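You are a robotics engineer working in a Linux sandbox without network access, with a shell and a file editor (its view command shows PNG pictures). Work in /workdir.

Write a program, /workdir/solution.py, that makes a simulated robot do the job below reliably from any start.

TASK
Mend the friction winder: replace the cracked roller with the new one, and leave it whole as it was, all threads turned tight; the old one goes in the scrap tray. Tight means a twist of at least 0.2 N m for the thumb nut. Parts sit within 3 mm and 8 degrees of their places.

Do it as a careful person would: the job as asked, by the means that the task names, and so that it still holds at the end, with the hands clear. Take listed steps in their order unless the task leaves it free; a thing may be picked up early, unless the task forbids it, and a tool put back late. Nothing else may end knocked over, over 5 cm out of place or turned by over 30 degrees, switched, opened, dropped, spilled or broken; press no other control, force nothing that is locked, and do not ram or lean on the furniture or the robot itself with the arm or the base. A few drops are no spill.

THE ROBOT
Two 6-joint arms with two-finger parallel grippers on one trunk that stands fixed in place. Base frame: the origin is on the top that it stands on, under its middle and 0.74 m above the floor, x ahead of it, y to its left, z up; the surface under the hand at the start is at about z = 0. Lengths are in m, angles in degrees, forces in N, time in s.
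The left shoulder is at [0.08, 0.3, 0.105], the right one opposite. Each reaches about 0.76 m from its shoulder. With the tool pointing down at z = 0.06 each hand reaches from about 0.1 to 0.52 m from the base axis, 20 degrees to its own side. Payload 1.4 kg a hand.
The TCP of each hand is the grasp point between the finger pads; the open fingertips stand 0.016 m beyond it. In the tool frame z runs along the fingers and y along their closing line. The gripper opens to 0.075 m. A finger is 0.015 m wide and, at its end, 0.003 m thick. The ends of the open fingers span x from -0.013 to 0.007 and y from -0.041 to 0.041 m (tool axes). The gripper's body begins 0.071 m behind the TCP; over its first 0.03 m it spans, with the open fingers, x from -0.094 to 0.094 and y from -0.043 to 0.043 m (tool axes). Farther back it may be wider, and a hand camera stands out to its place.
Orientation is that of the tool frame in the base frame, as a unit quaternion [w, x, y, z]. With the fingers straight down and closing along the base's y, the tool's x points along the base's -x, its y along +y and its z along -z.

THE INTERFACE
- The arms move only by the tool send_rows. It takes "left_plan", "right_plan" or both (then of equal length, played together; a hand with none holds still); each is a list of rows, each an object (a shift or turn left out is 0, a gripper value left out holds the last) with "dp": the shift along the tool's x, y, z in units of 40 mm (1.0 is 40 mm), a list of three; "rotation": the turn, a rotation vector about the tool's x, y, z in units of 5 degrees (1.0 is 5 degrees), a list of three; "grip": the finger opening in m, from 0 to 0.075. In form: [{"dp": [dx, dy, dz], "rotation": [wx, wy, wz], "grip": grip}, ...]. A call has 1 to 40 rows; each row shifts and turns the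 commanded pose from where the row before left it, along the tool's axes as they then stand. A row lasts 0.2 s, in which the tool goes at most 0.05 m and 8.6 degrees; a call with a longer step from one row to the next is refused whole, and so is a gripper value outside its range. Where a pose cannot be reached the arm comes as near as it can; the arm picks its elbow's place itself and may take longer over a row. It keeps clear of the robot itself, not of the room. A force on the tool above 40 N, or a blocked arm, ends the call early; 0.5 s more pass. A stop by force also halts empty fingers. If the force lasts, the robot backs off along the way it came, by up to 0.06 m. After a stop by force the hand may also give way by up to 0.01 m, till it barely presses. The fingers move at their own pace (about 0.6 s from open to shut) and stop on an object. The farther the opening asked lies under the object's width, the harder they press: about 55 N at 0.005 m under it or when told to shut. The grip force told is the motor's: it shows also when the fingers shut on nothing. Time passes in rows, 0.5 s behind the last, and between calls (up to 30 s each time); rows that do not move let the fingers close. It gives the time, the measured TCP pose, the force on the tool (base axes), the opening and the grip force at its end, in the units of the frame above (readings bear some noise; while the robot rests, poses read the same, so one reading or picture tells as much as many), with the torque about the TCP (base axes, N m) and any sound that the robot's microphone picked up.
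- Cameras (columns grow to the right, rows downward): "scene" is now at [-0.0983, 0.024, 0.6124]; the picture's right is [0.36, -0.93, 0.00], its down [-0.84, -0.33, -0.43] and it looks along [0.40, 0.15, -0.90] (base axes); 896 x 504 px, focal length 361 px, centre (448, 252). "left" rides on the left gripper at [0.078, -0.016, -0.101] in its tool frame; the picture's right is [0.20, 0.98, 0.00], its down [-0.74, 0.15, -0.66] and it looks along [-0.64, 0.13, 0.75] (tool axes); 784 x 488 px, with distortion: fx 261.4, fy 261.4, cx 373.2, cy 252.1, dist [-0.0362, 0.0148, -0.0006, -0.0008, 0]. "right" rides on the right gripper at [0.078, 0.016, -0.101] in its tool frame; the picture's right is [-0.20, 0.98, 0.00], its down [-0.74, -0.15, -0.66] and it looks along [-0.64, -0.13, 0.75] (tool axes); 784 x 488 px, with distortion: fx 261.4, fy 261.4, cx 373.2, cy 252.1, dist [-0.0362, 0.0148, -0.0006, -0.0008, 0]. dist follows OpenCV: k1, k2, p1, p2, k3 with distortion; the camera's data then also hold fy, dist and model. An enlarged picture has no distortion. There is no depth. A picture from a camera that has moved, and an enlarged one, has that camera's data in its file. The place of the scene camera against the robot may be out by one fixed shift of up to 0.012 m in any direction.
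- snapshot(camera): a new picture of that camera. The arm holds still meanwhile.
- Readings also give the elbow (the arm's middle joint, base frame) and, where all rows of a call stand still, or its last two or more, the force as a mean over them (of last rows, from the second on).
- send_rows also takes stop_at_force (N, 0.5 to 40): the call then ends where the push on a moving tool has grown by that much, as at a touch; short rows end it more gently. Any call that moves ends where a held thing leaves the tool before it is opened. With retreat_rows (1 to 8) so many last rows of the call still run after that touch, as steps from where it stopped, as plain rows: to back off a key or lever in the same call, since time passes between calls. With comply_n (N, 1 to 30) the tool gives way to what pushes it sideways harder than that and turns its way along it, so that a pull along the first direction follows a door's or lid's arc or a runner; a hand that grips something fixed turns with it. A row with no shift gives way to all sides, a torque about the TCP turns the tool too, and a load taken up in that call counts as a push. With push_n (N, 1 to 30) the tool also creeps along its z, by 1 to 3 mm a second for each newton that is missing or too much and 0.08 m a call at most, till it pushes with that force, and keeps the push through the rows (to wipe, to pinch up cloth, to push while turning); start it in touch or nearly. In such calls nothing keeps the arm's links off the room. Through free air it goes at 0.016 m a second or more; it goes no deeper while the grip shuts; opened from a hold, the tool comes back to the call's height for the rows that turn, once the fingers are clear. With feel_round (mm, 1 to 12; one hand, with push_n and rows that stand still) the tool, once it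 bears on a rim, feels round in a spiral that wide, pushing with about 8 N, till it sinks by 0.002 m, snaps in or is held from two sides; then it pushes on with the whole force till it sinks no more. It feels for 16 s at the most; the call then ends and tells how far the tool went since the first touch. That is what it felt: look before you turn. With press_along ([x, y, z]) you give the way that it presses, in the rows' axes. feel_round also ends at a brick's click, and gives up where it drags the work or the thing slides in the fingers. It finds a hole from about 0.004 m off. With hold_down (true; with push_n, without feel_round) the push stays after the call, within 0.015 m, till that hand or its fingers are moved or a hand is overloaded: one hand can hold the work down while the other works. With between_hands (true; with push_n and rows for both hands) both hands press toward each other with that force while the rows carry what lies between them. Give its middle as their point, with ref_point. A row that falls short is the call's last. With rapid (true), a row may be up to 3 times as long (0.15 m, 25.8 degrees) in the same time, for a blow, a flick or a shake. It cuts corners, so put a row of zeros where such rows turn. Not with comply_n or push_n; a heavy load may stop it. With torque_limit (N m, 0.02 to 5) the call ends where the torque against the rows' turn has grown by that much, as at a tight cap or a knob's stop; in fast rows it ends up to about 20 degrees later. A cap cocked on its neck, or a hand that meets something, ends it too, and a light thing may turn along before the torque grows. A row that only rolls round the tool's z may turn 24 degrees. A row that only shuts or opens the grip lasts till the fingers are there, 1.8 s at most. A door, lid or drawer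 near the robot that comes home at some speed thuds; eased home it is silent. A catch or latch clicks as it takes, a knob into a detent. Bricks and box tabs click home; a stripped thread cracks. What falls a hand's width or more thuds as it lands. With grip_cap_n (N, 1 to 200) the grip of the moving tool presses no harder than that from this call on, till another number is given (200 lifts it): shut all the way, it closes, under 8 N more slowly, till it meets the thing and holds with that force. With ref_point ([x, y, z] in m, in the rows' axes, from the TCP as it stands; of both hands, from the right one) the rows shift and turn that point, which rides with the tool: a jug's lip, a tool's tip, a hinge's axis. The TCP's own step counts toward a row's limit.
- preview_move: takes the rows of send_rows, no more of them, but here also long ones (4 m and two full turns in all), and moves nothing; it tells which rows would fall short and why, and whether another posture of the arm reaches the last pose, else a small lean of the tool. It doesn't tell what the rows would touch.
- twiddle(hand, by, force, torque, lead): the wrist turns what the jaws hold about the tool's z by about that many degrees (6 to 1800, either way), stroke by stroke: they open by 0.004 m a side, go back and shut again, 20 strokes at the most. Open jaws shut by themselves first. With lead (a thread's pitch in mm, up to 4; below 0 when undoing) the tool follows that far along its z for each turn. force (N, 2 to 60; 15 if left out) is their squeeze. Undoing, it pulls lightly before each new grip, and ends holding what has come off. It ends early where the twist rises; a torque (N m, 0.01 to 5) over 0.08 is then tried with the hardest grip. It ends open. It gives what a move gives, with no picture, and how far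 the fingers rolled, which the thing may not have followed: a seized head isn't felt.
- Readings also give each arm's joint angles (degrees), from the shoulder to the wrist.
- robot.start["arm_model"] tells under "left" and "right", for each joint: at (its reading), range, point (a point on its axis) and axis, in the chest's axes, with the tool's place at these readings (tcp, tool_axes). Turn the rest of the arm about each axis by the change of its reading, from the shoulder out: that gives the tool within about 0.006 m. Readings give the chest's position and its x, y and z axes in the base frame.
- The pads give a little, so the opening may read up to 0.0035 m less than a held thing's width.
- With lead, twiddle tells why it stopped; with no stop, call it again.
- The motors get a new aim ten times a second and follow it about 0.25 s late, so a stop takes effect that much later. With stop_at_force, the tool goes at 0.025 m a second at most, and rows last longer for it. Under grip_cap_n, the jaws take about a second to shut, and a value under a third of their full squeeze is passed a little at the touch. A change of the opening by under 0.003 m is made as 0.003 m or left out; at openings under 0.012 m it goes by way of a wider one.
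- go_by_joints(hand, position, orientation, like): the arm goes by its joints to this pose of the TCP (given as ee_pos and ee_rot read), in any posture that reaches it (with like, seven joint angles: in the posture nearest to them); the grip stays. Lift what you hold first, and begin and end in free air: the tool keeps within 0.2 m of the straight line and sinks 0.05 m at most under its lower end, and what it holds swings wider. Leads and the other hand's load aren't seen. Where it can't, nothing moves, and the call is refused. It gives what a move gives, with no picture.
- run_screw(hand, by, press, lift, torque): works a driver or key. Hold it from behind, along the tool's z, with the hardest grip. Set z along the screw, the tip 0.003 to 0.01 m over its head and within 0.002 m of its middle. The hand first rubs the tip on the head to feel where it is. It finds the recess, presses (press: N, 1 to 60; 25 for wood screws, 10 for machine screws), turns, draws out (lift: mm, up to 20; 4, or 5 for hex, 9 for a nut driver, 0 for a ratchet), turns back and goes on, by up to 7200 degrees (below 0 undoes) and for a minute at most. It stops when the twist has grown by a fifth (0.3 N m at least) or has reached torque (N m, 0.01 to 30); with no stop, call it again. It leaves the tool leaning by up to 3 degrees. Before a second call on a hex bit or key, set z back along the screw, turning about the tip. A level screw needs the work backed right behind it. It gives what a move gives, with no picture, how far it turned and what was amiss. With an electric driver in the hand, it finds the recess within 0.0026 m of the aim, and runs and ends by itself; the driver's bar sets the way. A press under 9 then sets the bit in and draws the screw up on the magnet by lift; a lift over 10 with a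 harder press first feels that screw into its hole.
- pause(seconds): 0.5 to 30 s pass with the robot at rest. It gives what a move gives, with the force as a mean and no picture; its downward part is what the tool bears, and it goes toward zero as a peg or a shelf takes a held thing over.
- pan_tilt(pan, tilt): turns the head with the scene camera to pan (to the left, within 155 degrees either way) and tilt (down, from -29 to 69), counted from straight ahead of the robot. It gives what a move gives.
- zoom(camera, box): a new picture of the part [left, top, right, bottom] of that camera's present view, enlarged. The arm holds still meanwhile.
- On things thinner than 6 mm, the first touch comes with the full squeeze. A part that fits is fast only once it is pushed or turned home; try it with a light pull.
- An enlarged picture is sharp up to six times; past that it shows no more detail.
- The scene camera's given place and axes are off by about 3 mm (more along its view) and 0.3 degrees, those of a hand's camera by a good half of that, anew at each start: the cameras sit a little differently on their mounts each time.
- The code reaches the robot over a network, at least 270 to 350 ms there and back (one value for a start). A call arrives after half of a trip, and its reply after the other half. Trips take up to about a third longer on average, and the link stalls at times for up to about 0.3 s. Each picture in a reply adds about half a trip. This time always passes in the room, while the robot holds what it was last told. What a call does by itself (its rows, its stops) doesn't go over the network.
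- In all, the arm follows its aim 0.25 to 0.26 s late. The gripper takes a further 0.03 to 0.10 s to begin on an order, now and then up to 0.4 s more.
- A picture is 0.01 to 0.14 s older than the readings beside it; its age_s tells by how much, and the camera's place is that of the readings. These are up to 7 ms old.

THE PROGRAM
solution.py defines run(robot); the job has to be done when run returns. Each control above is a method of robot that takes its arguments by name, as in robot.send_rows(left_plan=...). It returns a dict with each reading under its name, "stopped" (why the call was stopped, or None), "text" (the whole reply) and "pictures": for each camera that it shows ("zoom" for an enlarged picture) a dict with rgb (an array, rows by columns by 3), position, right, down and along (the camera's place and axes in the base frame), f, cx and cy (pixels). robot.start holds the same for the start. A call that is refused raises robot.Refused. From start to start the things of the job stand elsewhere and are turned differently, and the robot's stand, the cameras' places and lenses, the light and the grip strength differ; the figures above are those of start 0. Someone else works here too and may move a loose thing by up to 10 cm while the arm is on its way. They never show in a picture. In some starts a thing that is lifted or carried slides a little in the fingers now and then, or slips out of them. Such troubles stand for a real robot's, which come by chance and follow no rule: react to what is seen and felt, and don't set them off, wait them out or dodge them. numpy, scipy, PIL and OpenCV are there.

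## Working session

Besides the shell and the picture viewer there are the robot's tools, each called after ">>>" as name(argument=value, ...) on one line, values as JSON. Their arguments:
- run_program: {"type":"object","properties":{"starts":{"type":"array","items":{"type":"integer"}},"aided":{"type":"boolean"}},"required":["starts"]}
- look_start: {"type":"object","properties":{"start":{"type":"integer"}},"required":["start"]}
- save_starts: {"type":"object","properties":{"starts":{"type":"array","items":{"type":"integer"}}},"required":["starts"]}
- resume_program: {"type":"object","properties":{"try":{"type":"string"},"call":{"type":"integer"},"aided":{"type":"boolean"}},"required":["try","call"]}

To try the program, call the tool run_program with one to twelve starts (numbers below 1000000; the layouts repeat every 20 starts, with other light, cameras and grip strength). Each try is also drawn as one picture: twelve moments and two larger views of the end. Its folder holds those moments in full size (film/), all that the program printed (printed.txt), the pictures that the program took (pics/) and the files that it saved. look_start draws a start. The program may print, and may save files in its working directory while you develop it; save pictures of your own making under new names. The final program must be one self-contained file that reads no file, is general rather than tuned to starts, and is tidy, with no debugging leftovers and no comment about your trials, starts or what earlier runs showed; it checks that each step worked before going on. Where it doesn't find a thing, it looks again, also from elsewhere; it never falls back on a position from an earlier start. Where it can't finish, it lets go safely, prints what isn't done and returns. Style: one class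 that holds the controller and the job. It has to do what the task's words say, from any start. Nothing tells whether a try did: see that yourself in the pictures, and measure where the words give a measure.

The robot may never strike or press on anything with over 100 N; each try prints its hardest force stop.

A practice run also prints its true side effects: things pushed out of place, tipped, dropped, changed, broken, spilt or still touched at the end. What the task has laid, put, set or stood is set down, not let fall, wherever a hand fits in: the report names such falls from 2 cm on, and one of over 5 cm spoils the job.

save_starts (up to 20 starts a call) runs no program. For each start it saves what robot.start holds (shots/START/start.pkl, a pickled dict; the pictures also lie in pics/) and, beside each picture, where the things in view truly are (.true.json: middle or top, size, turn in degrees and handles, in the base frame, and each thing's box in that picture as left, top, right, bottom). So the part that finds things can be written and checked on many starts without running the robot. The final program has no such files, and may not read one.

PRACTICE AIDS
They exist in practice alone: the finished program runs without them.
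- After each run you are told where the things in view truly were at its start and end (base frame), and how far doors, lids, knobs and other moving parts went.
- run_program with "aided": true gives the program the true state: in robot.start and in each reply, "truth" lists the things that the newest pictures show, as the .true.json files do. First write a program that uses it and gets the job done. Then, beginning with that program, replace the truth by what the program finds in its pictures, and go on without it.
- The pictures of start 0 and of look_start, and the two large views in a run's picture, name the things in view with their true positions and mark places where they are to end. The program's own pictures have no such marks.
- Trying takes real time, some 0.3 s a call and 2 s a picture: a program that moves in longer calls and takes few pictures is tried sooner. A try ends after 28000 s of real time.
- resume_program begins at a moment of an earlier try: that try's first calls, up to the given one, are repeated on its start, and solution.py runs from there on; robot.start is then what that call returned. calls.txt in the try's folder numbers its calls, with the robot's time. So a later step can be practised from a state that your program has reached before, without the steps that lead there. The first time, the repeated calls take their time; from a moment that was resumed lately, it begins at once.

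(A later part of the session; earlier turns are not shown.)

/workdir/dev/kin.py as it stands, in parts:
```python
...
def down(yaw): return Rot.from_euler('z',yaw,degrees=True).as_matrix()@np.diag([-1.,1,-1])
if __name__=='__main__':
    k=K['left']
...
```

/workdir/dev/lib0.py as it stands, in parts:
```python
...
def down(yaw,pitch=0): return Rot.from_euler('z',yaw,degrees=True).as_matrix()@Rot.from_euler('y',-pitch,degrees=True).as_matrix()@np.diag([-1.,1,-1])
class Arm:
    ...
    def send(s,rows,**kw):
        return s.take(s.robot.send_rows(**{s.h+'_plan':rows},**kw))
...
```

```bash
cd /workdir; d=$(ls -d runs/* | tail -1); cat $d/printed.txt; ls $d/pics; cat $d/calls.txt | tail -8
```

```text
/workdir/runs/004_start0 ['.link', 'solution.py', 'printed.txt', 'pics']
start t 0.0 p [397.7 296.4 123.3] q [ 0.4 26.1  0.  73.  82.2 89.7  0.4] F [-0.5 -0.1  0.3] T [-0.02  0.   -0.01] w 0.0751 0.0 None
moved t 1.7 p [270.5 241.  129.7] q [ 14.6  -1.8   0.  105.4  76.8  89.8   4.5] F [ 3.7 -0.1  1.6] T [ 0.    0.   -0.05] w 0.0751 0.0 None
[-0.07  0.47 -0.1 ]
zero t 2.8 p [270.6 240.9 129.6] q [ 14.6  -1.8   0.  105.4  76.8  89.7   4.4] F [2.  0.2 0. ] T [-0.02 -0.01 -0.02] w 0.0751 0.0 None
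zero t 3.8 p [270.6 240.9 129.6] q [ 14.6  -1.8   0.  105.4  76.8  89.7   4.4] F [-0.1 -0.3  0.9] T [ 0.01  0.04 -0.01] w 0.0751 0.1 None
zero t 4.8 p [270.6 240.9 129.6] q [ 14.6  -1.8   0.  105.4  76.8  89.7   4.4] F [2.  0.1 0.4] T [ 0.01 -0.02 -0.03] w 0.0751 0.0 None
0 1 [0.2 0.6 0.1] [ 0.8 -0.5 -0.3] [ 3.3 -1.   0.9]
0 1 [-0.1 -0.3  0. ] [ 0.7 -0.8 -0.3] [-1.2  1.  -1. ]
0 1 [ 0.1  0.5 -0.1] [ 0.8 -0.3 -0.4] [-1.7  0.5 -1.1]
0 1 [ 1.   0.3 -0.1] [ 1.8  0.  -0.5] [-2.3  0.1 -0.9]
0 1 [ 1.  -0.3  0.1] [ 2.8 -0.3 -0.4] [-1.3  0.1 -0.8]
0 1 [ 1.1 -0.1 -0.4] [ 3.9 -0.4 -0.8] [-5.   1.5 -2.4]
0 -1 [-0.3  0.6  0.2] [ 3.6  0.2 -0.6] [-0.2  0.   0.5]
0 -1 [-0.1 -0.2  0. ] [ 3.5  0.  -0.6] [-0.8 -0.5  0.6]
0 -1 [-0.3  0.   1. ] [3.2 0.  0.4] [ 1.3 -0.1  0.3]
0 -1 [0. 0. 0.] [3.2 0.  0.4] [ 0.7 -0.6  1.5]
0 -1 [-1.6 -0.6 -1.1] [ 1.6 -0.6 -0.7] [1.9 0.4 2.4]
0 -1 [-1.2  0.5  0.1] [ 0.4 -0.1 -0.6] [ 1.  -0.2  2. ]
1 1 [0.3 0.8 0. ] [ 0.7  0.7 -0.6] [ 1.  -0.4  0.5]
1 1 [-0.1  0.7 -0.1] [ 0.6  1.4 -0.7] [1.1 0.1 2.2]
1 1 [0.3 0.8 0.3] [ 0.9  2.2 -0.4] [ 2.3 -1.2  0.9]
1 1 [ 0.1  0.9 -0.2] [ 1.   3.1 -0.6] [ 0.4 -1.3  0. ]
1 1 [-0.3  1.5  0.1] [ 0.7  4.6 -0.5] [ 0.8 -0.4 -0.2]
1 1 [-0.8  0.4 -0.4] [-0.1  5.  -0.9] [ 2.4 -0.5  0.8]
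1 -1 [ 0.1 -0.7  0.1] [ 0.   4.3 -0.8] [-0.9  0.9 -0.6]
1 -1 [-0.3 -0.6  0.2] [-0.3  3.7 -0.6] [-0.6  0.5  0.5]
1 -1 [ 0.  -0.2  0.3] [-0.3  3.5 -0.3] [-1.6  0.5 -0.5]
1 -1 [ 0.2 -0.3  0. ] [-0.1  3.2 -0.3] [0.2 1.9 0. ]
1 -1 [ 0.1 -1.6  0.1] [ 0.   1.6 -0.2] [1.  1.2 1.2]
1 -1 [-0.7 -1.5  0.1] [-0.7  0.1 -0.1] [-1.1  0.3 -1.5]
2 1 [ 0.4 -0.2  0.9] [-0.3 -0.1  0.8] [-2.1  1.5 -2.7]
2 1 [-0.2  0.   0.2] [-0.5 -0.1  1. ] [-0.9  1.1 -1.8]
2 1 [ 0.3 -0.1  1. ] [-0.2 -0.2  2. ] [-1.1  1.2 -0.7]
2 1 [-0.1  0.2  1. ] [-0.3  0.   3. ] [-1.1  0.5 -1.1]
2 1 [ 0.2 -0.1  0.8] [-0.1 -0.1  3.8] [-0.5  0.6 -0.5]
2 1 [0.1 0.  0.8] [ 0.  -0.1  4.6] [-1.1 -0.7 -1.4]
2 -1 [ 0.4  0.2 -0.4] [0.4 0.1 4.2] [-1.2  1.3 -0.6]
2 -1 [ 0.1  0.1 -0.1] [0.5 0.2 4.1] [ 1.7 -0.1  2.2]
2 -1 [-0.2 -0.1  0. ] [0.3 0.1 4.1] [ 1.1 -0.4  0.6]
2 -1 [-0.5 -0.1 -1.8] [-0.2  0.   2.3] [1.8 0.5 2.2]
2 -1 [ 0.   0.2 -1.3] [-0.2  0.2  1. ] [1.1 0.5 0.3]
2 -1 [-0.1  0.   0. ] [-0.3  0.2  1. ] [ 1.1  0.  -0.1]
1.99 times; it has an f, cx and cy of its own
dict_keys(['stopped', 'text', '1.99 times; it has an f, cx and cy of its own', 'truth', 'pictures'])
000_left.json
000_left.png
000_right.json
000_right.png
000_scene.json
000_scene.png
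049_left.json
049_left.png
050_zoom.json
050_zoom.png
051_scene.json
051_scene.png
36 38.5 s send_rows
37 39.5 s send_rows
38 40.5 s send_rows
39 41.6 s send_rows
40 42.6 s send_rows
41 43.0 s snapshot
42 43.5 s zoom
43 44.0 s snapshot
```

View /workdir/runs/004_start0/pics/049_left.png

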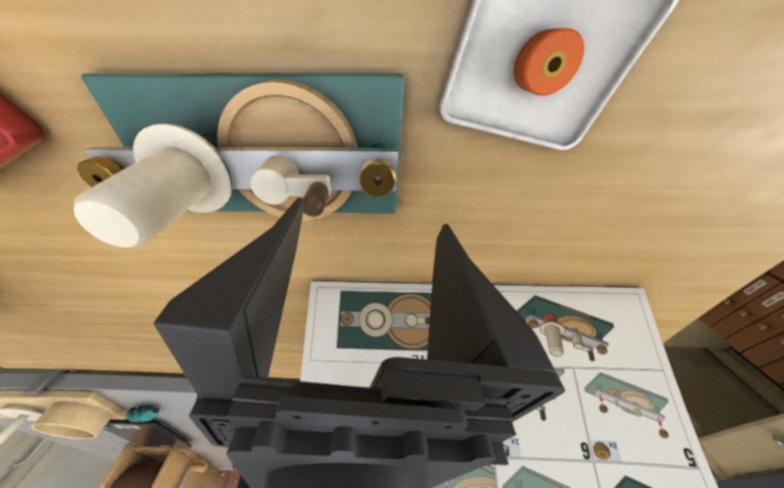

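View /workdir/runs/004_start0/pics/050_zoom.png

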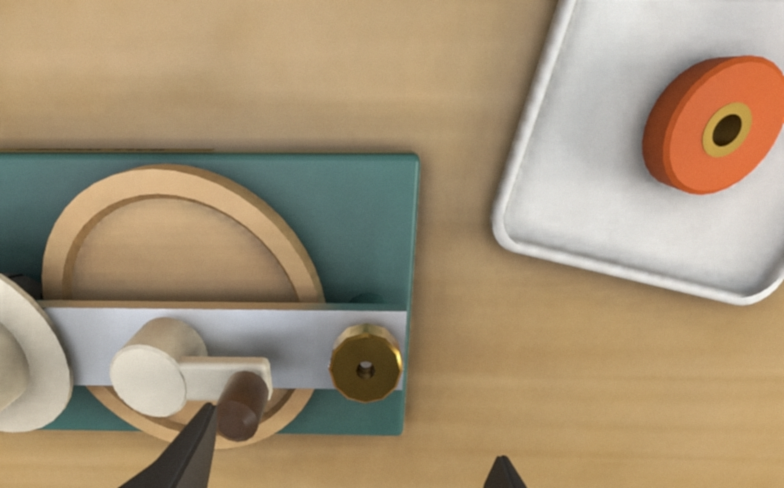

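View /workdir/runs/004_start0/pics/051_scene.png

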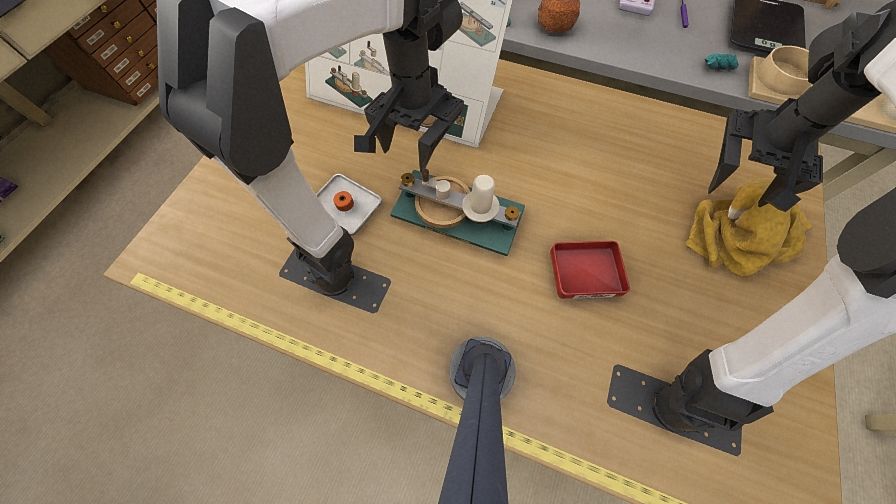

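```bash
cd /workdir; cat runs/004_start0/pics/049_left.json; echo; cat runs/004_start0/pics/050_zoom.json
```

```text
{"position": [0.1908, 0.2389, 0.2327], "right": [-0.0271, 0.9996, -0.0029], "down": [0.7547, 0.0223, 0.6556], "along": [0.6555, 0.0156, -0.7551], "f": 261.4, "cx": 373.2, "cy": 252.1, "fy": 261.4, "dist": [-0.0362, 0.0148, -0.0006, -0.0008, 0], "model": "radial", "age_s": 0.033}
{"position": [0.1908, 0.2389, 0.2327], "right": [-0.0271, 0.9996, -0.0029], "down": [0.7547, 0.0223, 0.6556], "along": [0.6555, 0.0156, -0.7551], "f": 521.1, "cx": 356.8, "cy": 512.5, "age_s": 0.042}
```

```bash
cd /workdir; cat >> dev/lib0.py <<'EOF'
LOG=[]
def keep(tag,a,r):
    import cv2
    for c,p in r['pictures'].items():
        d={k:v for k,v in p.items() if k!='rgb'}
        d.update(tag=tag,p=a.p,R=a.R,q=a.q,w=a.w,F=a.F,T=a.T,truth=r.get('truth'),file='k%03d.png'%len(LOG),hand=a.h)
        cv2.imwrite(d['file'],p['rgb'][:,:,::-1]); LOG.append(d)
    pickle.dump(LOG,open('log.pkl','wb'))
def boxfor(pic,pts,m=10):
    d=np.array(pts)-pic['position']; z=d@pic['along']
    u=pic['cx']+pic['f']*(d@pic['right'])/z; v=pic['cy']+pic['f']*(d@pic['down'])/z
    H,W=pic['rgb'].shape[:2]
    return [int(max(0,u.min()-m)),int(max(0,v.min()-m)),int(min(W,u.max()+m)),int(min(H,v.max()+m))]
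def truth(r,name):
    t=r['truth']; t=t['things'] if isinstance(t,dict) else t
    return [o for o in t if o['name']==name]
EOF
cat > dev/e2.py <<'EOF'
def run(robot):
    a=Arm(robot,'left'); pickle.dump({k:v for k,v in robot.start.items() if k!='pictures'},open('start.pkl','wb'))
    c=np.array(truth(robot.start,'winder base')[0]['centre']); c[2]=0
    pts=[c+[x,y,z] for x in(-.058,.058) for y in (-.12,.12) for z in (0,.05)]
    cp,cR=a.p.copy(),a.R.copy()
    def go(P,R):
        nonlocal cp,cR
        rows=a.rows(a.p,a.R,P,R)
        a.send(rows[:40]); a.send([{}])
        print(np.round(P*1000),(a.p-P)*1000,np.degrees(Rot.from_matrix(a.R@R.T).as_rotvec()),a.q,'reach' in a.r['text'])
    keep('s',a,robot.zoom(camera='scene',box=boxfor(robot.start['pictures']['scene'],pts+[c+[0,0,.125]],3)))
    go(np.array([0.33,0.3,0.15]),down(0))
    L=[(0,.1,.155,-10,0),(0,.1,.155,-50,0),(0,.1,.155,-90,0),(0,.1,.155,30,0),(0,.1,.155,70,0),(0,.03,.155,-30,0),(0,-.04,.16,-30,0),(0,-.04,.16,0,0),(0,-.04,.16,-70,0),(0,-.04,.16,-110,0),
       (0,-.1,.15,-90,0),(0,-.1,.16,-40,10),(0,-.1,.17,-40,25),(0,0,.2,-30,25),(0,0,.2,0,20),(.05,0,.16,0,5),(.07,0.05,.14,0,0),(.07,0.05,.09,0,0),(.07,-0.03,.09,0,0),(.07,-0.03,.15,-30,10),(-.07,-0.03,.16,-30,0),(-.08,-0.03,.09,-30,0),(-.08,-0.03,.09,-80,0),(-.08,0.05,.09,-30,0),(-.05,0.13,.12,-30,0),(0,.11,.09,0,0),(0,.11,.09,-40,0),(0,.11,.09,-80,0),(0,.1,.155,-10,0)]
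    for x,y,z,yaw,pit in L:
        go(c+[x,y,z],down(yaw,pit))
        keep('full',a,robot.snapshot(camera='left'))
    for g in (0.05,0.036,0.026,0.012,0.0):
        a.send([{'grip':g}]+[{}]*4); keep('fing',a,robot.zoom(camera='left',box=[220,130,530,320])); print(a.w)
EOF
cat dev/lib0.py dev/e2.py > solution.py
```

```text
(no output)
```

>>> run_program(starts=[0], aided=true)

```text
start 0: the program ran to its end; ended at 121 s after 100 calls; force stops 0; side effects: none; picture: runs/005_start0/film.png
truly, at the start (base frame, m): drive wheel middle [0.27, 0.17, 0.04], turned -90.0 degrees; new roller middle [0.205, 0.355, 0.015], turned -102.0 degrees; bridge bar middle [0.27, 0.14, 0.044], turned -90.0 degrees; thumb nut middle [0.27, 0.242, 0.056], turned -90.0 degrees; thumb nut middle [0.27, 0.038, 0.056], turned -90.0 degrees; winder crank middle [0.27, 0.184, 0.077], turned -90.0 degrees; yarn cone middle [0.27, 0.096, 0.086], turned -90.0 degrees; winder scrap top [0.236, -0.122, 0.004], turned -67.0 degrees; yellow t-shirt middle [0.428, -0.386, 0.032], its own corners (two of the hem, then the upper outer ends) [[0.349, -0.39, 0.001], [0.421, -0.382, 0.001], [0.477, -0.484, 0.001], [0.373, -0.309, 0.001]], the middle of its top edge [0.512, -0.408, 0.005], 20% lying open; leaflet middle [0.53, 0.368, 0.133], turned -90.0 degrees; winder base middle [0.27, 0.14, 0.032], turned -90.0 degrees; spares tray middle [0.205, 0.355, 0.006], turned -102.0 degrees; scrap tray middle [0.236, -0.122, 0.014], turned -67.0 degrees
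truly, at the end (base frame, m): drive wheel middle [0.27, 0.17, 0.04], turned -103.0 degrees; new roller middle [0.205, 0.355, 0.015], turned -102.0 degrees; bridge bar middle [0.27, 0.14, 0.044], turned -90.0 degrees; thumb nut middle [0.27, 0.242, 0.056], turned -90.0 degrees; thumb nut middle [0.27, 0.038, 0.056], turned -90.0 degrees; winder crank middle [0.273, 0.183, 0.077], turned -103.0 degrees; yarn cone middle [0.27, 0.096, 0.086], turned -90.0 degrees; cracked roller middle [0.27, 0.096, 0.025], turned -90.0 degrees; winder scrap top [0.236, -0.122, 0.004], turned -67.0 degrees; yellow t-shirt middle [0.428, -0.386, 0.032], its own corners (two of the hem, then the upper outer ends) [[0.349, -0.39, 0.001], [0.421, -0.382, 0.001], [0.477, -0.484, 0.001], [0.373, -0.309, 0.001]], the middle of its top edge [0.512, -0.408, 0.005], 20% lying open; winder base middle [0.27, 0.14, 0.032], turned -90.0 degrees; spares tray middle [0.205, 0.355, 0.006], turned -102.0 degrees; scrap tray middle [0.236, -0.122, 0.014], turned -67.0 degrees; leaflet middle [0.53, 0.368, 0.133], turned -90.0 degrees
] [-0.06 -0.32  0.21] [  4.8  -9.9   0.  106.7  82.8  90.   75. ] False
[270. 170. 155.] [-3.   1.1 -0.8] [0.15 0.55 0.68] [31.4  4.1  0.  93.8 82.6 89.8  2.1] False
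[270. 100. 160.] [-0.4 -0.3 -1.5] [-0.25 -0.05 -0.49] [41.9 13.6  0.  81.6 84.5 89.9 11.4] False
[270. 100. 160.] [ 0.4 -1.7  0.6] [ 0.23  0.11 -0.46] [38.5 12.3  0.  82.8 85.1 90.1 38. ] False
[270. 100. 160.] [1.3 1.5 0.2] [0.23 0.12 1.03] [ 46.6  13.4   0.   81.6  85.2  90.1 -22.4] False
[270. 100. 160.] [-0.5  1.5 -0.1] [-0.09 -0.07 -0.2 ] [ 51.    8.4   0.   87.6  83.9  90.  -59.2] False
[270.  40. 150.] [-0.2 -2.2  1.9] [-0.65 -0.49 -0.32] [ 55.6  22.1   0.   71.8  85.3  90.1 -34.7] False
[270.  40. 160.] [-0.9 -0.4 -1.8] [ 0.94  0.62 -0.11] [50.8 15.7  0.  78.2 77.4 91.9 10.5] False
[270.  40. 170.] [0.6 1.  0.6] [-0.33 -0.2   0.06] [52.   0.5  0.  94.6 60.  95.  11. ] False
[270. 140. 200.] [ 1.7 -1.4  1.3] [-0.08 -0.92  0.36] [ 38.7 -12.9   0.   99.5  67.9  94.2   8. ] False
[270. 140. 200.] [-2.6  0.7 -1.1] [-0.17  0.77 -0.38] [ 39.2  -6.4   0.   93.   78.2 101.8  37.4] False
[320. 140. 160.] [-1.1  0.1  0.7] [ 0.34 -0.5   0.01] [29.2 11.8  0.  82.7 80.9 92.9 29.1] False
[340. 190. 140.] [0.6 0.2 0.6] [-0.11  0.46  0.23] [18.6 15.9  0.  82.9 81.5 89.8 18.8] False
[340. 190.  90.] [0.5 0.  0.9] [-0.11  0.23 -0.11] [18.7 15.9  0.  94.2 70.  89.8 18.6] False
[340. 110.  90.] [-1.2 -0.7 -1. ] [-0.34 -0.34 -0.34] [30.6 22.6  0.  85.6 71.3 89.9 30.2] False
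[340. 110. 150.] [ 2.   1.5 -4.8] [0.44 0.28 0.61] [33.7 16.   0.  80.8 73.8 91.   4.2] False
[200. 110. 160.] [ 1.4 -1.1  2.2] [-0.01 -0.47 -0.27] [50.1  1.6  0.  94.4 83.7 90.3 19.9] False
[190. 110.  90.] [-1.4  1.   1.5] [ 0.25  0.05 -0.16] [ 51.7   0.1   0.  112.2  68.   90.1  21.5] False
[190. 110.  90.] [-0.3  2.3  0.2] [ 0.19 -0.31  0.39] [ 59.4  -0.1   0.  112.7  67.4  90.3 -20.2] False
[190. 190.  90.] [ 1.3 -3.9 -1.7] [-0.69  0.54 -0.49] [ 38.2 -11.5   0.  123.3  68.2  89.2   7.7] False
[220. 270. 120.] [-1.   1.3 -1. ] [0.17 0.19 0.34] [ 14.4 -14.9   0.  118.9  76.2  90.1 -15.3] False
[270. 250.  90.] [-8.7  3.5  9.7] [ 1.03  0.57 -1.37] [ 11.5  -3.8   0.  114.1  70.4  90.8  10.2] False
[270. 250.  90.] [15.8  3.6  8.1] [-0.29 -3.8   1.93] [ 16.3  -3.4   0.  113.6  66.1  90.9 -21.9] False
[270. 250.  90.] [ -6.3  -7.5 -15. ] [-0.58  2.88 -0.34] [ 24.3  -5.    0.  120.9  66.4  88.3 -56.1] False
[270. 240. 155.] [-1.8  0.3 -1.4] [-0.22  0.13 -0.91] [ 15.   -2.3   0.  100.3  82.   89.7   4. ] False
0.05
0.0359
0.0259
0.0119
0.0
```

```bash
cd /workdir; cat > dev/sheet.py <<'EOF'
import sys,cv2,numpy as np
def sheet(files,out,cols=3,w=600,label=True):
    ims=[]
    for f in files:
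        im=cv2.imread(f) if isinstance(f,str) else f
        im=cv2.resize(im,(w,int(im.shape[0]*w/im.shape[1])),interpolation=cv2.INTER_AREA)
        if label and isinstance(f,str): cv2.putText(im,f.split('/')[-1][:-4],(3,14),0,0.5,(0,255,255),1)
        ims.append(im)
    h=max(i.shape[0] for i in ims); rows=(len(ims)+cols-1)//cols
    S=np.zeros((rows*h,cols*w,3),np.uint8)
    for k,i in enumerate(ims): S[(k//cols)*h:(k//cols)*h+i.shape[0],(k%cols)*w:(k%cols+1)*w]=i
    cv2.imwrite(out,S)
if __name__=='__main__':
    sheet(sys.argv[4:],sys.argv[1],int(sys.argv[2]),int(sys.argv[3]))
EOF
cd runs/005_start0; python3 ../../dev/sheet.py /workdir/pics/s.png 3 560 k003.png k007.png k013.png k018.png k022.png k025.png k026.png k027.png k028.png k030.png k032.png k034.png
```

```text
(no output)
```

View /workdir/pics/s.png

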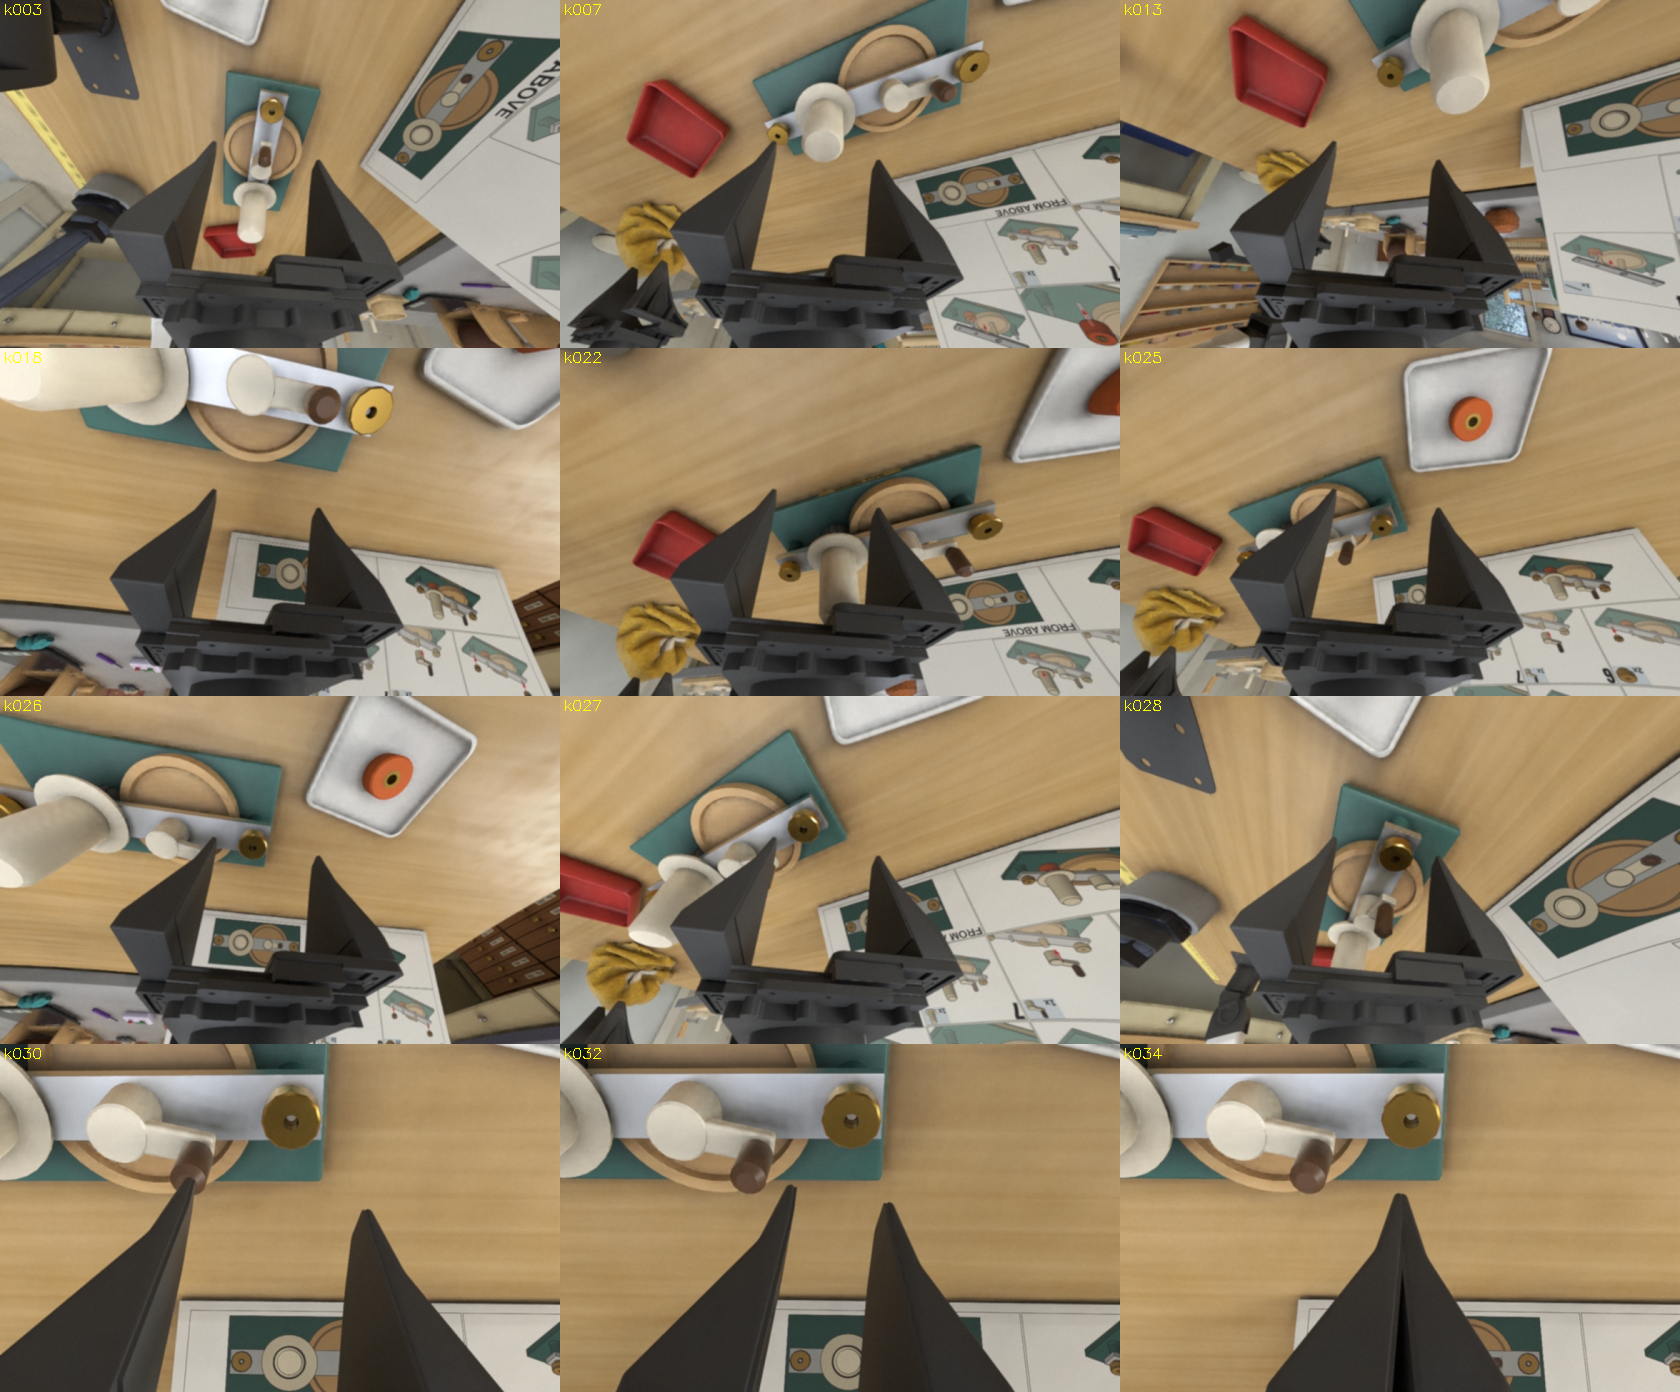

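```bash
cd /workdir; cat > dev/vis0.py <<'EOF'
import numpy as np, cv2, pickle, os
from scipy.spatial.transform import Rotation as Rot
np.set_printoptions(precision=2,suppress=True,linewidth=200)
def T(R=np.eye(3),p=(0,0,0)):
    M=np.eye(4); M[:3,:3]=R; M[:3,3]=p; return M
def rz(d): return Rot.from_euler('z',d,degrees=True).as_matrix()
def app(M,P): return P@M[:3,:3].T+M[:3,3]
inv=np.linalg.inv
def load(run):
    L=pickle.load(open(run+'/log.pkl','rb'))
    for d in L:
        im=cv2.imread(run+'/'+d['file'])
        if 'dist' in d:
            K=np.array([[d['f'],0,d['cx']],[0,d['f'],d['cy']],[0,0,1]]); im=cv2.undistort(im,K,np.array(d['dist']))
        d['bgr']=im; d['img']=cv2.GaussianBlur(im.astype(np.float32),(0,0),0.7)
        R=np.array([d['right'],d['down'],d['along']]).T; U,_,V=np.linalg.svd(R)
        d['cam']=T(U@V,d['position']); d['tool']=T(d['R'],d['p'])
    return L
def proj(d,Pc):
    return Pc[...,:2]/Pc[...,2:]*d['f']+[d['cx'],d['cy']]
# shapes: ('circ',x,y,z,r) ('seg',p,q) ('side',x,y,z0,z1,r0,r1) ; solids ('cyl',x,y,z0,z1,r0,r1) ('box',lo,hi)
def samples(edges,eye,ds=0.002,counts=None):
    P=[];D=[];I=[];C=[]
    for k,e in enumerate(edges):
        if e[0]=='circ':
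            _,x,y,z,r=e; n=counts[k] if counts else max(16,int(2*np.pi*r/ds)); a=(np.arange(n)+.5)*2*np.pi/n
            p=np.c_[x+r*np.cos(a),y+r*np.sin(a),np.full(n,z)]; d=np.c_[-np.sin(a),np.cos(a),0*a]
        elif e[0]=='seg':
            a,b=np.array(e[1],float),np.array(e[2],float); n=counts[k] if counts else max(2,int(np.linalg.norm(b-a)/ds)); t=(np.arange(n)[:,None]+.5)/n
            p=a+(b-a)*t; d=np.tile((b-a)/np.linalg.norm(b-a),(n,1))
        else:
            _,x,y,z0,z1,r0,r1=e; n=counts[k] if counts else max(2,int((z1-z0)/ds)); t=(np.arange(n)[:,None]+.5)/n
            rho=np.hypot(eye[0]-x,eye[1]-y); c=(r0+(r1-r0)*(eye[2]-z0)/(z1-z0))/max(rho,1e-6)
            az=np.arctan2(eye[1]-y,eye[0]-x); h=np.arccos(np.clip(c,-1,1)); p=[];d=[]
            for s in(1,-1):
                u=np.array([np.cos(az+s*h),np.sin(az+s*h),0]); a=np.array([x,y,z0])+r0*u; b=np.array([x,y,z1])+r1*u
                p.append(a+(b-a)*t); d.append(np.tile(s*(b-a)/np.linalg.norm(b-a),(n,1)))
            p=np.vstack(p);d=np.vstack(d)
        P.append(p);D.append(d);I.append(np.full(len(p),k));C.append(n)
    return np.vstack(P),np.vstack(D),np.concatenate(I),C
def hidden(solids,eye,P,eps=0.0002):
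    V=eye-P; L=np.linalg.norm(V,axis=1); V=V/L[:,None]; out=np.zeros(len(P),bool)
    for s in solids:
        if s[0]=='box':
            lo,hi=np.array(s[1])+eps,np.array(s[2])-eps
            with np.errstate(all='ignore'): a=(lo-P)/V; b=(hi-P)/V
            t0=np.minimum(a,b).max(1); t1=np.maximum(a,b).min(1)
            out|=(t1>np.maximum(t0,0))&(t0<L)
        else:
            _,x,y,z0,z1,r0,r1=s
            a=(z0+eps-P[:,2])/V[:,2]; b=(z1-eps-P[:,2])/V[:,2]; t0=np.maximum(np.minimum(a,b),0); t1=np.minimum(np.maximum(a,b),L)
            k=(r1-r0)/(z1-z0); q=P[:,:2]-[x,y]; rr=r0-eps+k*(P[:,2]-z0); kv=k*V[:,2]
            A=(V[:,:2]**2).sum(1)-kv**2; B=(q*V[:,:2]).sum(1)-rr*kv; Cc=(q**2).sum(1)-rr**2
            tm=np.clip(-B/np.where(np.abs(A)<1e-9,1e-9,A),t0,t1)
            f=np.min([A*t*t+2*B*t+Cc for t in(t0,t1,tm)],0)
            out|=(t1>t0)&(f<0)
    return out
def peaks(img,uv,n,L):
    s=np.arange(-L-1,L+1.01,0.5,dtype=np.float32); t=np.c_[-n[:,1],n[:,0]]
    prof=0
    for o in(-1,0,1):
        g=(uv+o*t)[:,None,:]+s[None,:,None]*n[:,None,:]
        prof=prof+cv2.remap(img,g[...,0].astype(np.float32),g[...,1].astype(np.float32),cv2.INTER_LINEAR,borderMode=cv2.BORDER_REPLICATE)/3
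    G=np.linalg.norm(prof[:,2:]-prof[:,:-2],axis=2); s=s[1:-1]
    a,b,c=G[:,:-2],G[:,1:-1],G[:,2:]
    pk=(b>a)&(b>=c)&(b>4)
    pos=s[1:-1]+0.25*(a-c)/np.minimum(a-2*b+c,-1e-6)
    return pos,np.where(pk,b,0)
def draw(d,uv,out=None,sc=1,col=(255,0,255),im=None):
    if im is None: im=cv2.resize(d['bgr'],None,fx=sc,fy=sc,interpolation=cv2.INTER_CUBIC)
    for p in uv: cv2.circle(im,(int(((p[0]+.5)*sc-.5)*16),int(((p[1]+.5)*sc-.5)*16)),14,col,-1,cv2.LINE_AA,4)
    if out: cv2.imwrite(out,im)
    return im
def boxedges(lo,hi,z):
    c=[(lo[0],lo[1],z),(hi[0],lo[1],z),(hi[0],hi[1],z),(lo[0],hi[1],z)]
    return [('seg',c[i],c[(i+1)%4]) for i in range(4)]
DIM=dict(pz=12,px=58,py=120,wz=30,wr=55,wi=47,bx=15,by=116,nr=12.8,nz=64,nh=3,cf=34,cfz=53,ct=15,cr0=20,cr1=17,crz=120,hr=13,hz=76,kz=103,kr=4.5,ky=64.5,cy=-43.5,bz=48,bb=40,ctz=123)
def winder(D):
    g=type('g',(),{k:v/1000 for k,v in D.items()})
    E=boxedges((-g.px,-g.py),(g.px,g.py),g.pz)+boxedges((-g.bx,-g.by),(g.bx,g.by),g.bz)+boxedges((-g.bx,-g.by),(g.bx,g.by),g.bb)
    E+=[('circ',0,.03,g.wz,g.wr),('circ',0,.03,g.wz,g.wi)]
    S=[('box',(-g.px,-g.py,0),(g.px,g.py,g.pz)),('box',(-g.bx,-g.by,g.bb),(g.bx,g.by,g.bz)),('cyl',0,.03,.014,g.wz,g.wr,g.wr)]
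    for y in(-.102,.102):
        E+=[('circ',0,y,g.nz,g.nh),('circ',0,y,g.nz,g.nr)]; S+=[('cyl',0,y,.053,g.nz,g.nr,g.nr),('cyl',0,y,.012,.053,.009,.009)]
    E+=[('circ',0,g.cy,g.cfz,g.cf),('circ',0,g.cy,g.ctz,g.ct),('side',0,g.cy,g.cfz+.004,g.crz,g.cr0,g.cr1)]
    S+=[('cyl',0,g.cy,.049,g.cfz,g.cf,g.cf),('cyl',0,g.cy,g.cfz,g.crz,g.cr0,g.cr1),('cyl',0,g.cy,g.crz,g.ctz,g.cr1,g.ct)]
    E+=[('circ',0,.03,g.hz,g.hr),('side',0,.03,.05,g.hz,g.hr,g.hr),('circ',0,g.ky,g.kz,g.kr)]
    S+=[('cyl',0,.03,.05,g.hz,g.hr,g.hr),('cyl',0,g.ky,.075,g.kz,.0065,.0065),('box',(-.007,.03,.068),(.007,.071,.075))]
    return E,S
EOF
cat > dev/t1.py <<'EOF'
from vis0 import *
L=load('/workdir/runs/005_start0'); W=T(p=(.27,.14,0)); E,S=winder(DIM)
ims=[]
for k in (0,1,7,22):
    d=L[k]; M=inv(d['cam'])@W; eye=inv(M)[:3,3]
    P,D,I,_=samples(E,eye); v=~hidden(S,eye,P); ims.append(draw(d,proj(d,app(M,P[v]))))
from sheet import sheet
sheet(ims,'/workdir/pics/s.png',2,800)
EOF
cd dev; python3 t1.py
```

```text
(no output)
```

View /workdir/pics/s.png

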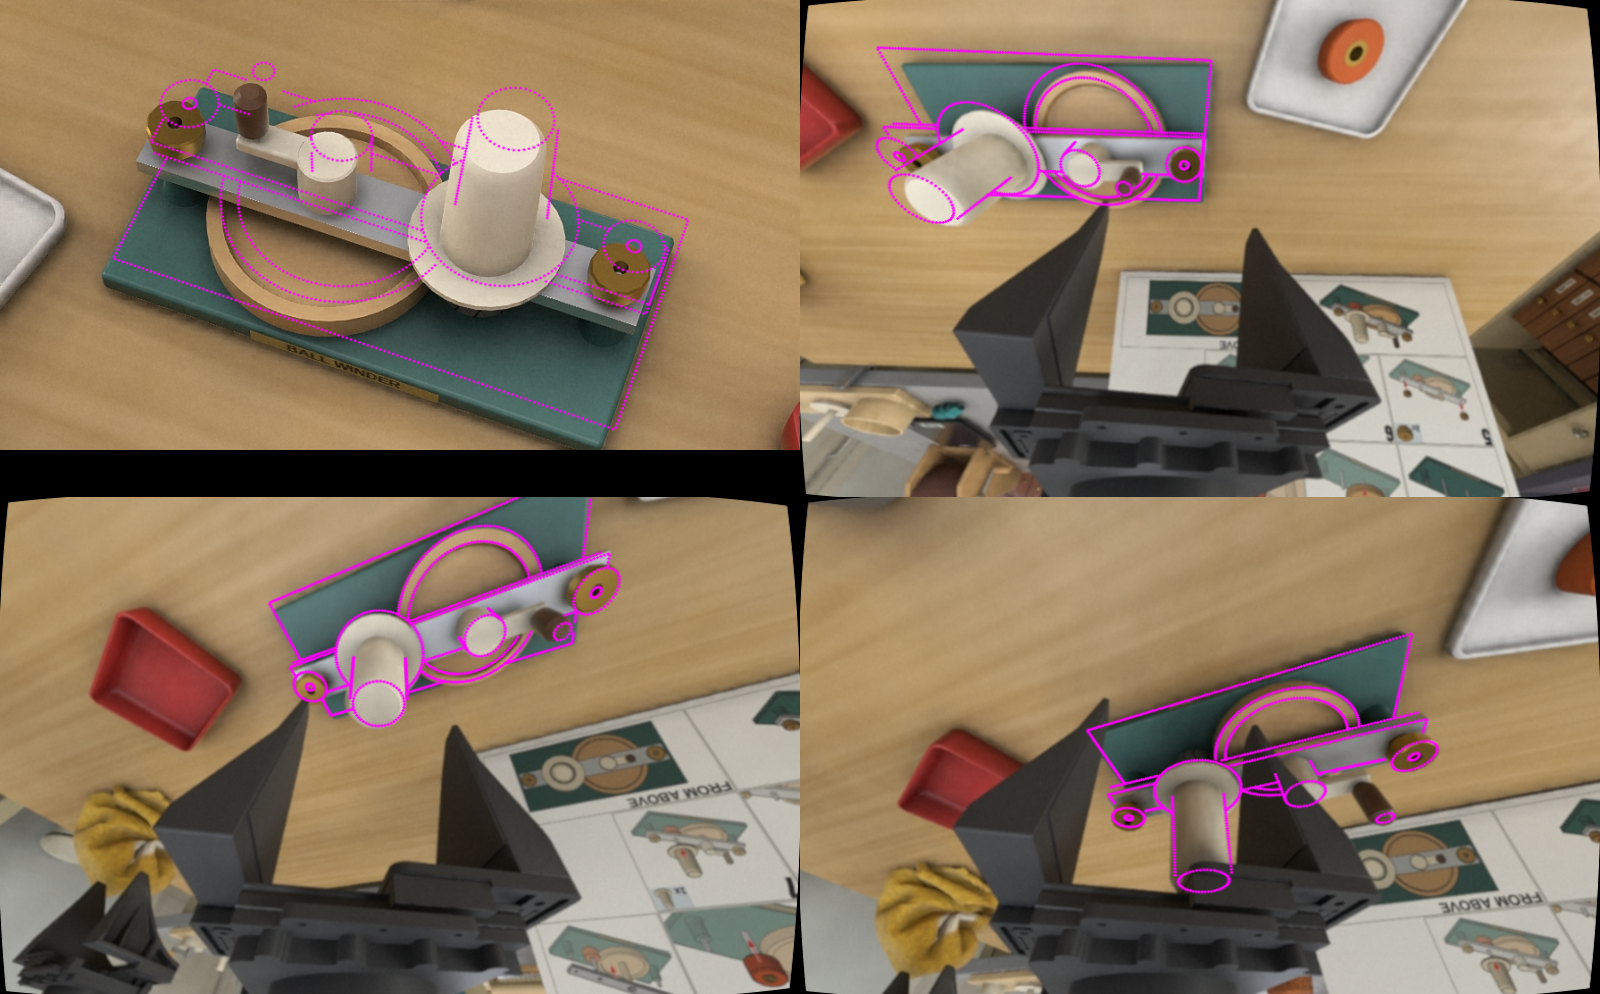

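```bash
cd /workdir/dev; cat >> vis0.py <<'EOF'
def darkmask(d):
    if 'mask' in d: return d['mask']
    b=cv2.GaussianBlur(d['bgr'],(0,0),1.5).astype(int); mx=b.max(2); mn=b.min(2)
    m=((mx<105)&(mx-mn<18)).astype(np.uint8)
    m=cv2.morphologyEx(m,cv2.MORPH_OPEN,np.ones((3,3)))
    n,lab,st,_=cv2.connectedComponentsWithStats(m); keep=[i for i in range(1,n) if st[i,4]>2500]
    d['mask']=cv2.dilate(np.isin(lab,keep).astype(np.uint8),np.ones((9,9)))>0
    return d['mask']
def setup(d,M,E,S,counts=None,ds=0.002):
    eye=inv(M)[:3,3]; P,D,I,C=samples(E,eye,ds,counts); Pc=app(M,P); uv=proj(d,Pc); t=proj(d,app(M,P+D*1e-4))-uv
    n=np.c_[t[:,1],-t[:,0]]; n/=np.linalg.norm(n,axis=1)[:,None]+1e-12
    H,W=d['img'].shape[:2]
    ok=~hidden(S,eye,P)&(Pc[:,2]>.02)&(uv[:,0]>8)&(uv[:,0]<W-8)&(uv[:,1]>8)&(uv[:,1]<H-8)
    k=np.where(ok)[0]; ok[k]=~darkmask(d)[uv[k,1].astype(int),uv[k,0].astype(int)]
    return P,Pc,uv,n,ok,I,C
def jac(d,Pc,n,c):
    x,y,z=Pc.T; g=np.c_[n[:,0]/z,n[:,1]/z,-(n[:,0]*x+n[:,1]*y)/z**2]*d['f']
    return np.c_[g,np.cross(Pc-c,g)]
def upd(M,x,c):
    R=Rot.from_rotvec(x[3:]).as_matrix(); return T(R,c-R@c+x[:3])@M
def fit(d,M,E,S,sched=(12,8,5,3,2,1.2,1,.8,.8)):
    for sg in sched:
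      for it in range(2):
        P,Pc,uv,n,ok,I,C=setup(d,M,E,S); Pc,uv,n=Pc[ok],uv[ok],n[ok]
        pos,st=peaks(d['img'],uv,n,int(3*sg+1))
        w=np.minimum(st,20)/20*np.exp(-.5*(pos/sg)**2); sw=w.sum(1); r=(w*pos).sum(1)/(sw+1e-9); wt=sw/(sw+.3)
        c=Pc.mean(0); J=jac(d,Pc,n,c); x=np.linalg.solve(J.T@(J*wt[:,None])+np.diag([1e3]*3+[30]*3),J.T@(wt*r)); M=upd(M,x,c)
    return M,wt.mean(),np.sqrt((wt*r*r).sum()/wt.sum()),ok.sum()
def multi(d,M,E,S,rng=(-3,0,3)):
    best=None
    for a in rng:
        for b in rng:
            M1=T(Rot.from_rotvec(np.radians([a,b,0])).as_matrix())@M
            try: r=fit(d,M1,E,S,(8,5,3,2,1.2))
            except Exception: continue
            if best is None or r[1]*r[3]>best[1]*best[3]: best=r
    return fit(d,best[0],E,S,(1.2,1,.8,.8))
def bundle(L,Ms,model,D,free,sg=1.0,iters=4):
    D=dict(D)
    for it in range(iters):
        E,S=model(D); A=np.eye(len(free))*20.; b=np.zeros(len(free))
        for k,d in enumerate(L):
            M=Ms[k]=fit(d,Ms[k],E,S,(sg,))[0]
            P,Pc,uv,n,ok,I,C=setup(d,M,E,S); eye=inv(M)[:3,3]
            pos,st=peaks(d['img'],uv[ok],n[ok],int(3*sg+1))
            w=np.minimum(st,20)/20*np.exp(-.5*(pos/sg)**2); sw=w.sum(1); r=(w*pos).sum(1)/(sw+1e-9); wt=sw/(sw+.3)
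            J=jac(d,Pc[ok],n[ok],Pc[ok].mean(0)); G=[]
            for f in free:
                D2=dict(D); D2[f]+=.01; P2=samples(model(D2)[0],eye,counts=C)[0]; G.append(((proj(d,app(M,P2))-uv)*n).sum(1)[ok]/.01)
            G=np.array(G).T; Hi=np.linalg.inv(J.T@(J*wt[:,None])); B=J.T@(G*wt[:,None])
            A+=G.T@(G*wt[:,None])-B.T@Hi@B; b+=G.T@(wt*r)-B.T@Hi@(J.T@(wt*r))
        for f,x in zip(free,np.linalg.solve(A,b)): D[f]=round(float(D[f]+x),2)
    return D
EOF
cat > t2.py <<'EOF'
from vis0 import *
from sheet import sheet
L=load('/workdir/runs/005_start0')[:26]; W=T(p=(.27,.14,0)); E,S=winder(DIM)
Ms=[multi(d,inv(d['cam'])@W,E,S)[0] if k else fit(d,inv(d['cam'])@T(p=(.262,.141,0)),E,S)[0] for k,d in enumerate(L)]
free=[k for k in DIM if k not in('bz','bb','by','ctz','nz','kz')]
D=bundle(L,Ms,winder,DIM,free,1.5); D=bundle(L,Ms,winder,D,free,.8); print(D)
E,S=winder(D); ims=[]; out=[]
for k,d in enumerate(L):
    M,sc,rms,n=fit(d,Ms[k],E,S,(1,.8)); cam=W@inv(M); tool=cam@inv(d['cam'])@d['tool']
    print(k,'%.2f %.2f %d'%(sc,rms,n),'dp',(tool[:3,3]-d['p'])*1000,'dr',np.degrees(Rot.from_matrix(tool[:3,:3]@d['R'].T).as_rotvec()),'q',d['q'][[0,1,3,4,5,6]])
    out.append((d['q'],d['tool'],tool,sc))
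    P,Pc,uv,n,ok,I,C=setup(d,M,E,S); ims.append(draw(d,uv[ok]))
pickle.dump(out,open('kin5.pkl','wb'))
sheet([ims[k] for k in(0,1,18,22)],'/workdir/pics/s.png',2,800)
EOF
time python3 t2.py
```

```text
{'pz': 12.42, 'px': 57.63, 'py': 119.38, 'wz': 31.02, 'wr': 55.05, 'wi': 47.81, 'bx': 15.11, 'by': 116, 'nr': 12.0, 'nz': 64, 'nh': 2.91, 'cf': 34.16, 'cfz': 52.79, 'ct': 15.07, 'cr0': 19.93, 'cr1': 18.06, 'crz': 120.05, 'hr': 12.88, 'hz': 75.28, 'kz': 103, 'kr': 4.13, 'ky': 64.32, 'cy': -43.57, 'bz': 48, 'bb': 40, 'ctz': 123}
0 0.71 0.41 1035 dp [11.34 -2.26  0.64] dr [-0.06  0.14 -0.03] q [ 0.4 26.1 73.  82.2 89.7  0.4]
1 0.63 0.48 1084 dp [-0.64  0.73  0.18] dr [-1.93  0.65 -1.8 ] q [14.6 -2.  99.8 81.8 90.1  4.7]
2 0.67 0.44 795 dp [ 0.25 -0.33 -1.59] dr [-1.87  0.88 -1.72] q [ 21.5  -3.5 101.1  82.3  90.2 -28.3]
3 0.70 0.34 1095 dp [ 0.62 -1.99 -2.03] dr [-1.67  1.47 -1.63] q [ 26.6  -8.1 105.1  83.   90.  -63.7]
4 0.65 0.38 744 dp [-2.28 -0.66  1.47] dr [-1.9   0.63 -2.05] q [  8.8  -4.  101.4  82.5  90.   38.2]
5 0.72 0.30 611 dp [-3.5  -2.42  2.11] dr [-1.81  0.67 -1.93] q [  4.8  -9.9 106.7  82.8  90.   75. ]
6 0.64 0.42 1001 dp [-0.21  1.94 -0.52] dr [-1.31  1.12 -1.5 ] q [31.4  4.1 93.8 82.6 89.8  2.1]
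7 0.64 0.39 1041 dp [ 0.85  2.72 -1.28] dr [-0.71  1.44 -1.53] q [41.9 13.6 81.6 84.5 89.9 11.4]
8 0.64 0.41 1061 dp [-1.99  2.04 -0.83] dr [-0.66  1.33 -1.85] q [38.5 12.3 82.8 85.1 90.1 38. ]
9 0.71 0.40 792 dp [ 1.23  1.83 -2.  ] dr [-0.57  1.75 -1.54] q [ 46.6  13.4  81.6  85.2  90.1 -22.4]
10 0.68 0.36 708 dp [ 1.3   0.22 -2.63] dr [-0.34  2.14 -1.58] q [ 51.    8.4  87.6  83.9  90.  -59.2]
11 0.66 0.32 425 dp [ 2.68  1.75 -2.76] dr [-0.15  2.01 -1.59] q [ 55.6  22.1  71.8  85.3  90.1 -34.7]
12 0.67 0.33 650 dp [-0.02  3.52 -2.62] dr [ 0.11  1.7  -2.07] q [50.8 15.7 78.2 77.4 91.9 10.5]
13 0.69 0.28 427 dp [ 0.39  4.68 -3.63] dr [ 0.78  1.16 -2.35] q [52.   0.5 94.6 60.  95.  11. ]
14 0.67 0.35 662 dp [-2.13  2.1  -2.37] dr [ 0.36  1.03 -2.57] q [ 38.7 -12.9  99.5  67.9  94.2   8. ]
15 0.68 0.35 917 dp [-3.36  2.36 -1.52] dr [ 0.12  1.76 -2.2 ] q [ 39.2  -6.4  93.   78.2 101.8  37.4]
16 0.65 0.53 856 dp [-2.25  1.99  0.23] dr [-0.95  1.46 -1.99] q [29.2 11.8 82.7 80.9 92.9 29.1]
17 0.70 0.32 621 dp [-0.97  1.15  0.96] dr [-1.57  1.04 -1.82] q [18.6 15.9 82.9 81.5 89.8 18.8]
18 0.71 0.32 549 dp [-0.88  2.18  0.74] dr [-1.56  1.17 -1.72] q [18.7 15.9 94.2 70.  89.8 18.6]
19 0.71 0.31 612 dp [-0.11  3.74  0.1 ] dr [-1.15  1.45 -1.67] q [30.6 22.6 85.6 71.3 89.9 30.2]
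20 0.70 0.28 450 dp [ 0.2   4.11 -0.87] dr [-0.68  1.52 -1.99] q [33.7 16.  80.8 73.8 91.   4.2]
21 0.67 0.45 1006 dp [ 0.76  2.6  -0.43] dr [-0.33  1.92 -1.57] q [50.1  1.6 94.4 83.7 90.3 19.9]
22 0.65 0.38 565 dp [ 0.69  3.56 -0.43] dr [-0.25  1.94 -1.42] q [ 51.7   0.1 112.2  68.   90.1  21.5]
23 0.67 0.36 482 dp [ 1.76  2.81 -1.71] dr [-0.04  1.88 -1.65] q [ 59.4  -0.1 112.7  67.4  90.3 -20.2]
24 0.61 0.42 393 dp [ 0.05  1.98 -0.04] dr [-1.05  1.63 -1.97] q [ 38.2 -11.5 123.3  68.2  89.2   7.7]
25 0.62 0.52 640 dp [ 0.66 -0.95  0.4 ] dr [-1.82  1.12 -2.01] q [ 14.4 -14.9 118.9  76.2  90.1 -15.3]
real	0m21.605s
user	0m21.808s
sys	0m0.272s
```

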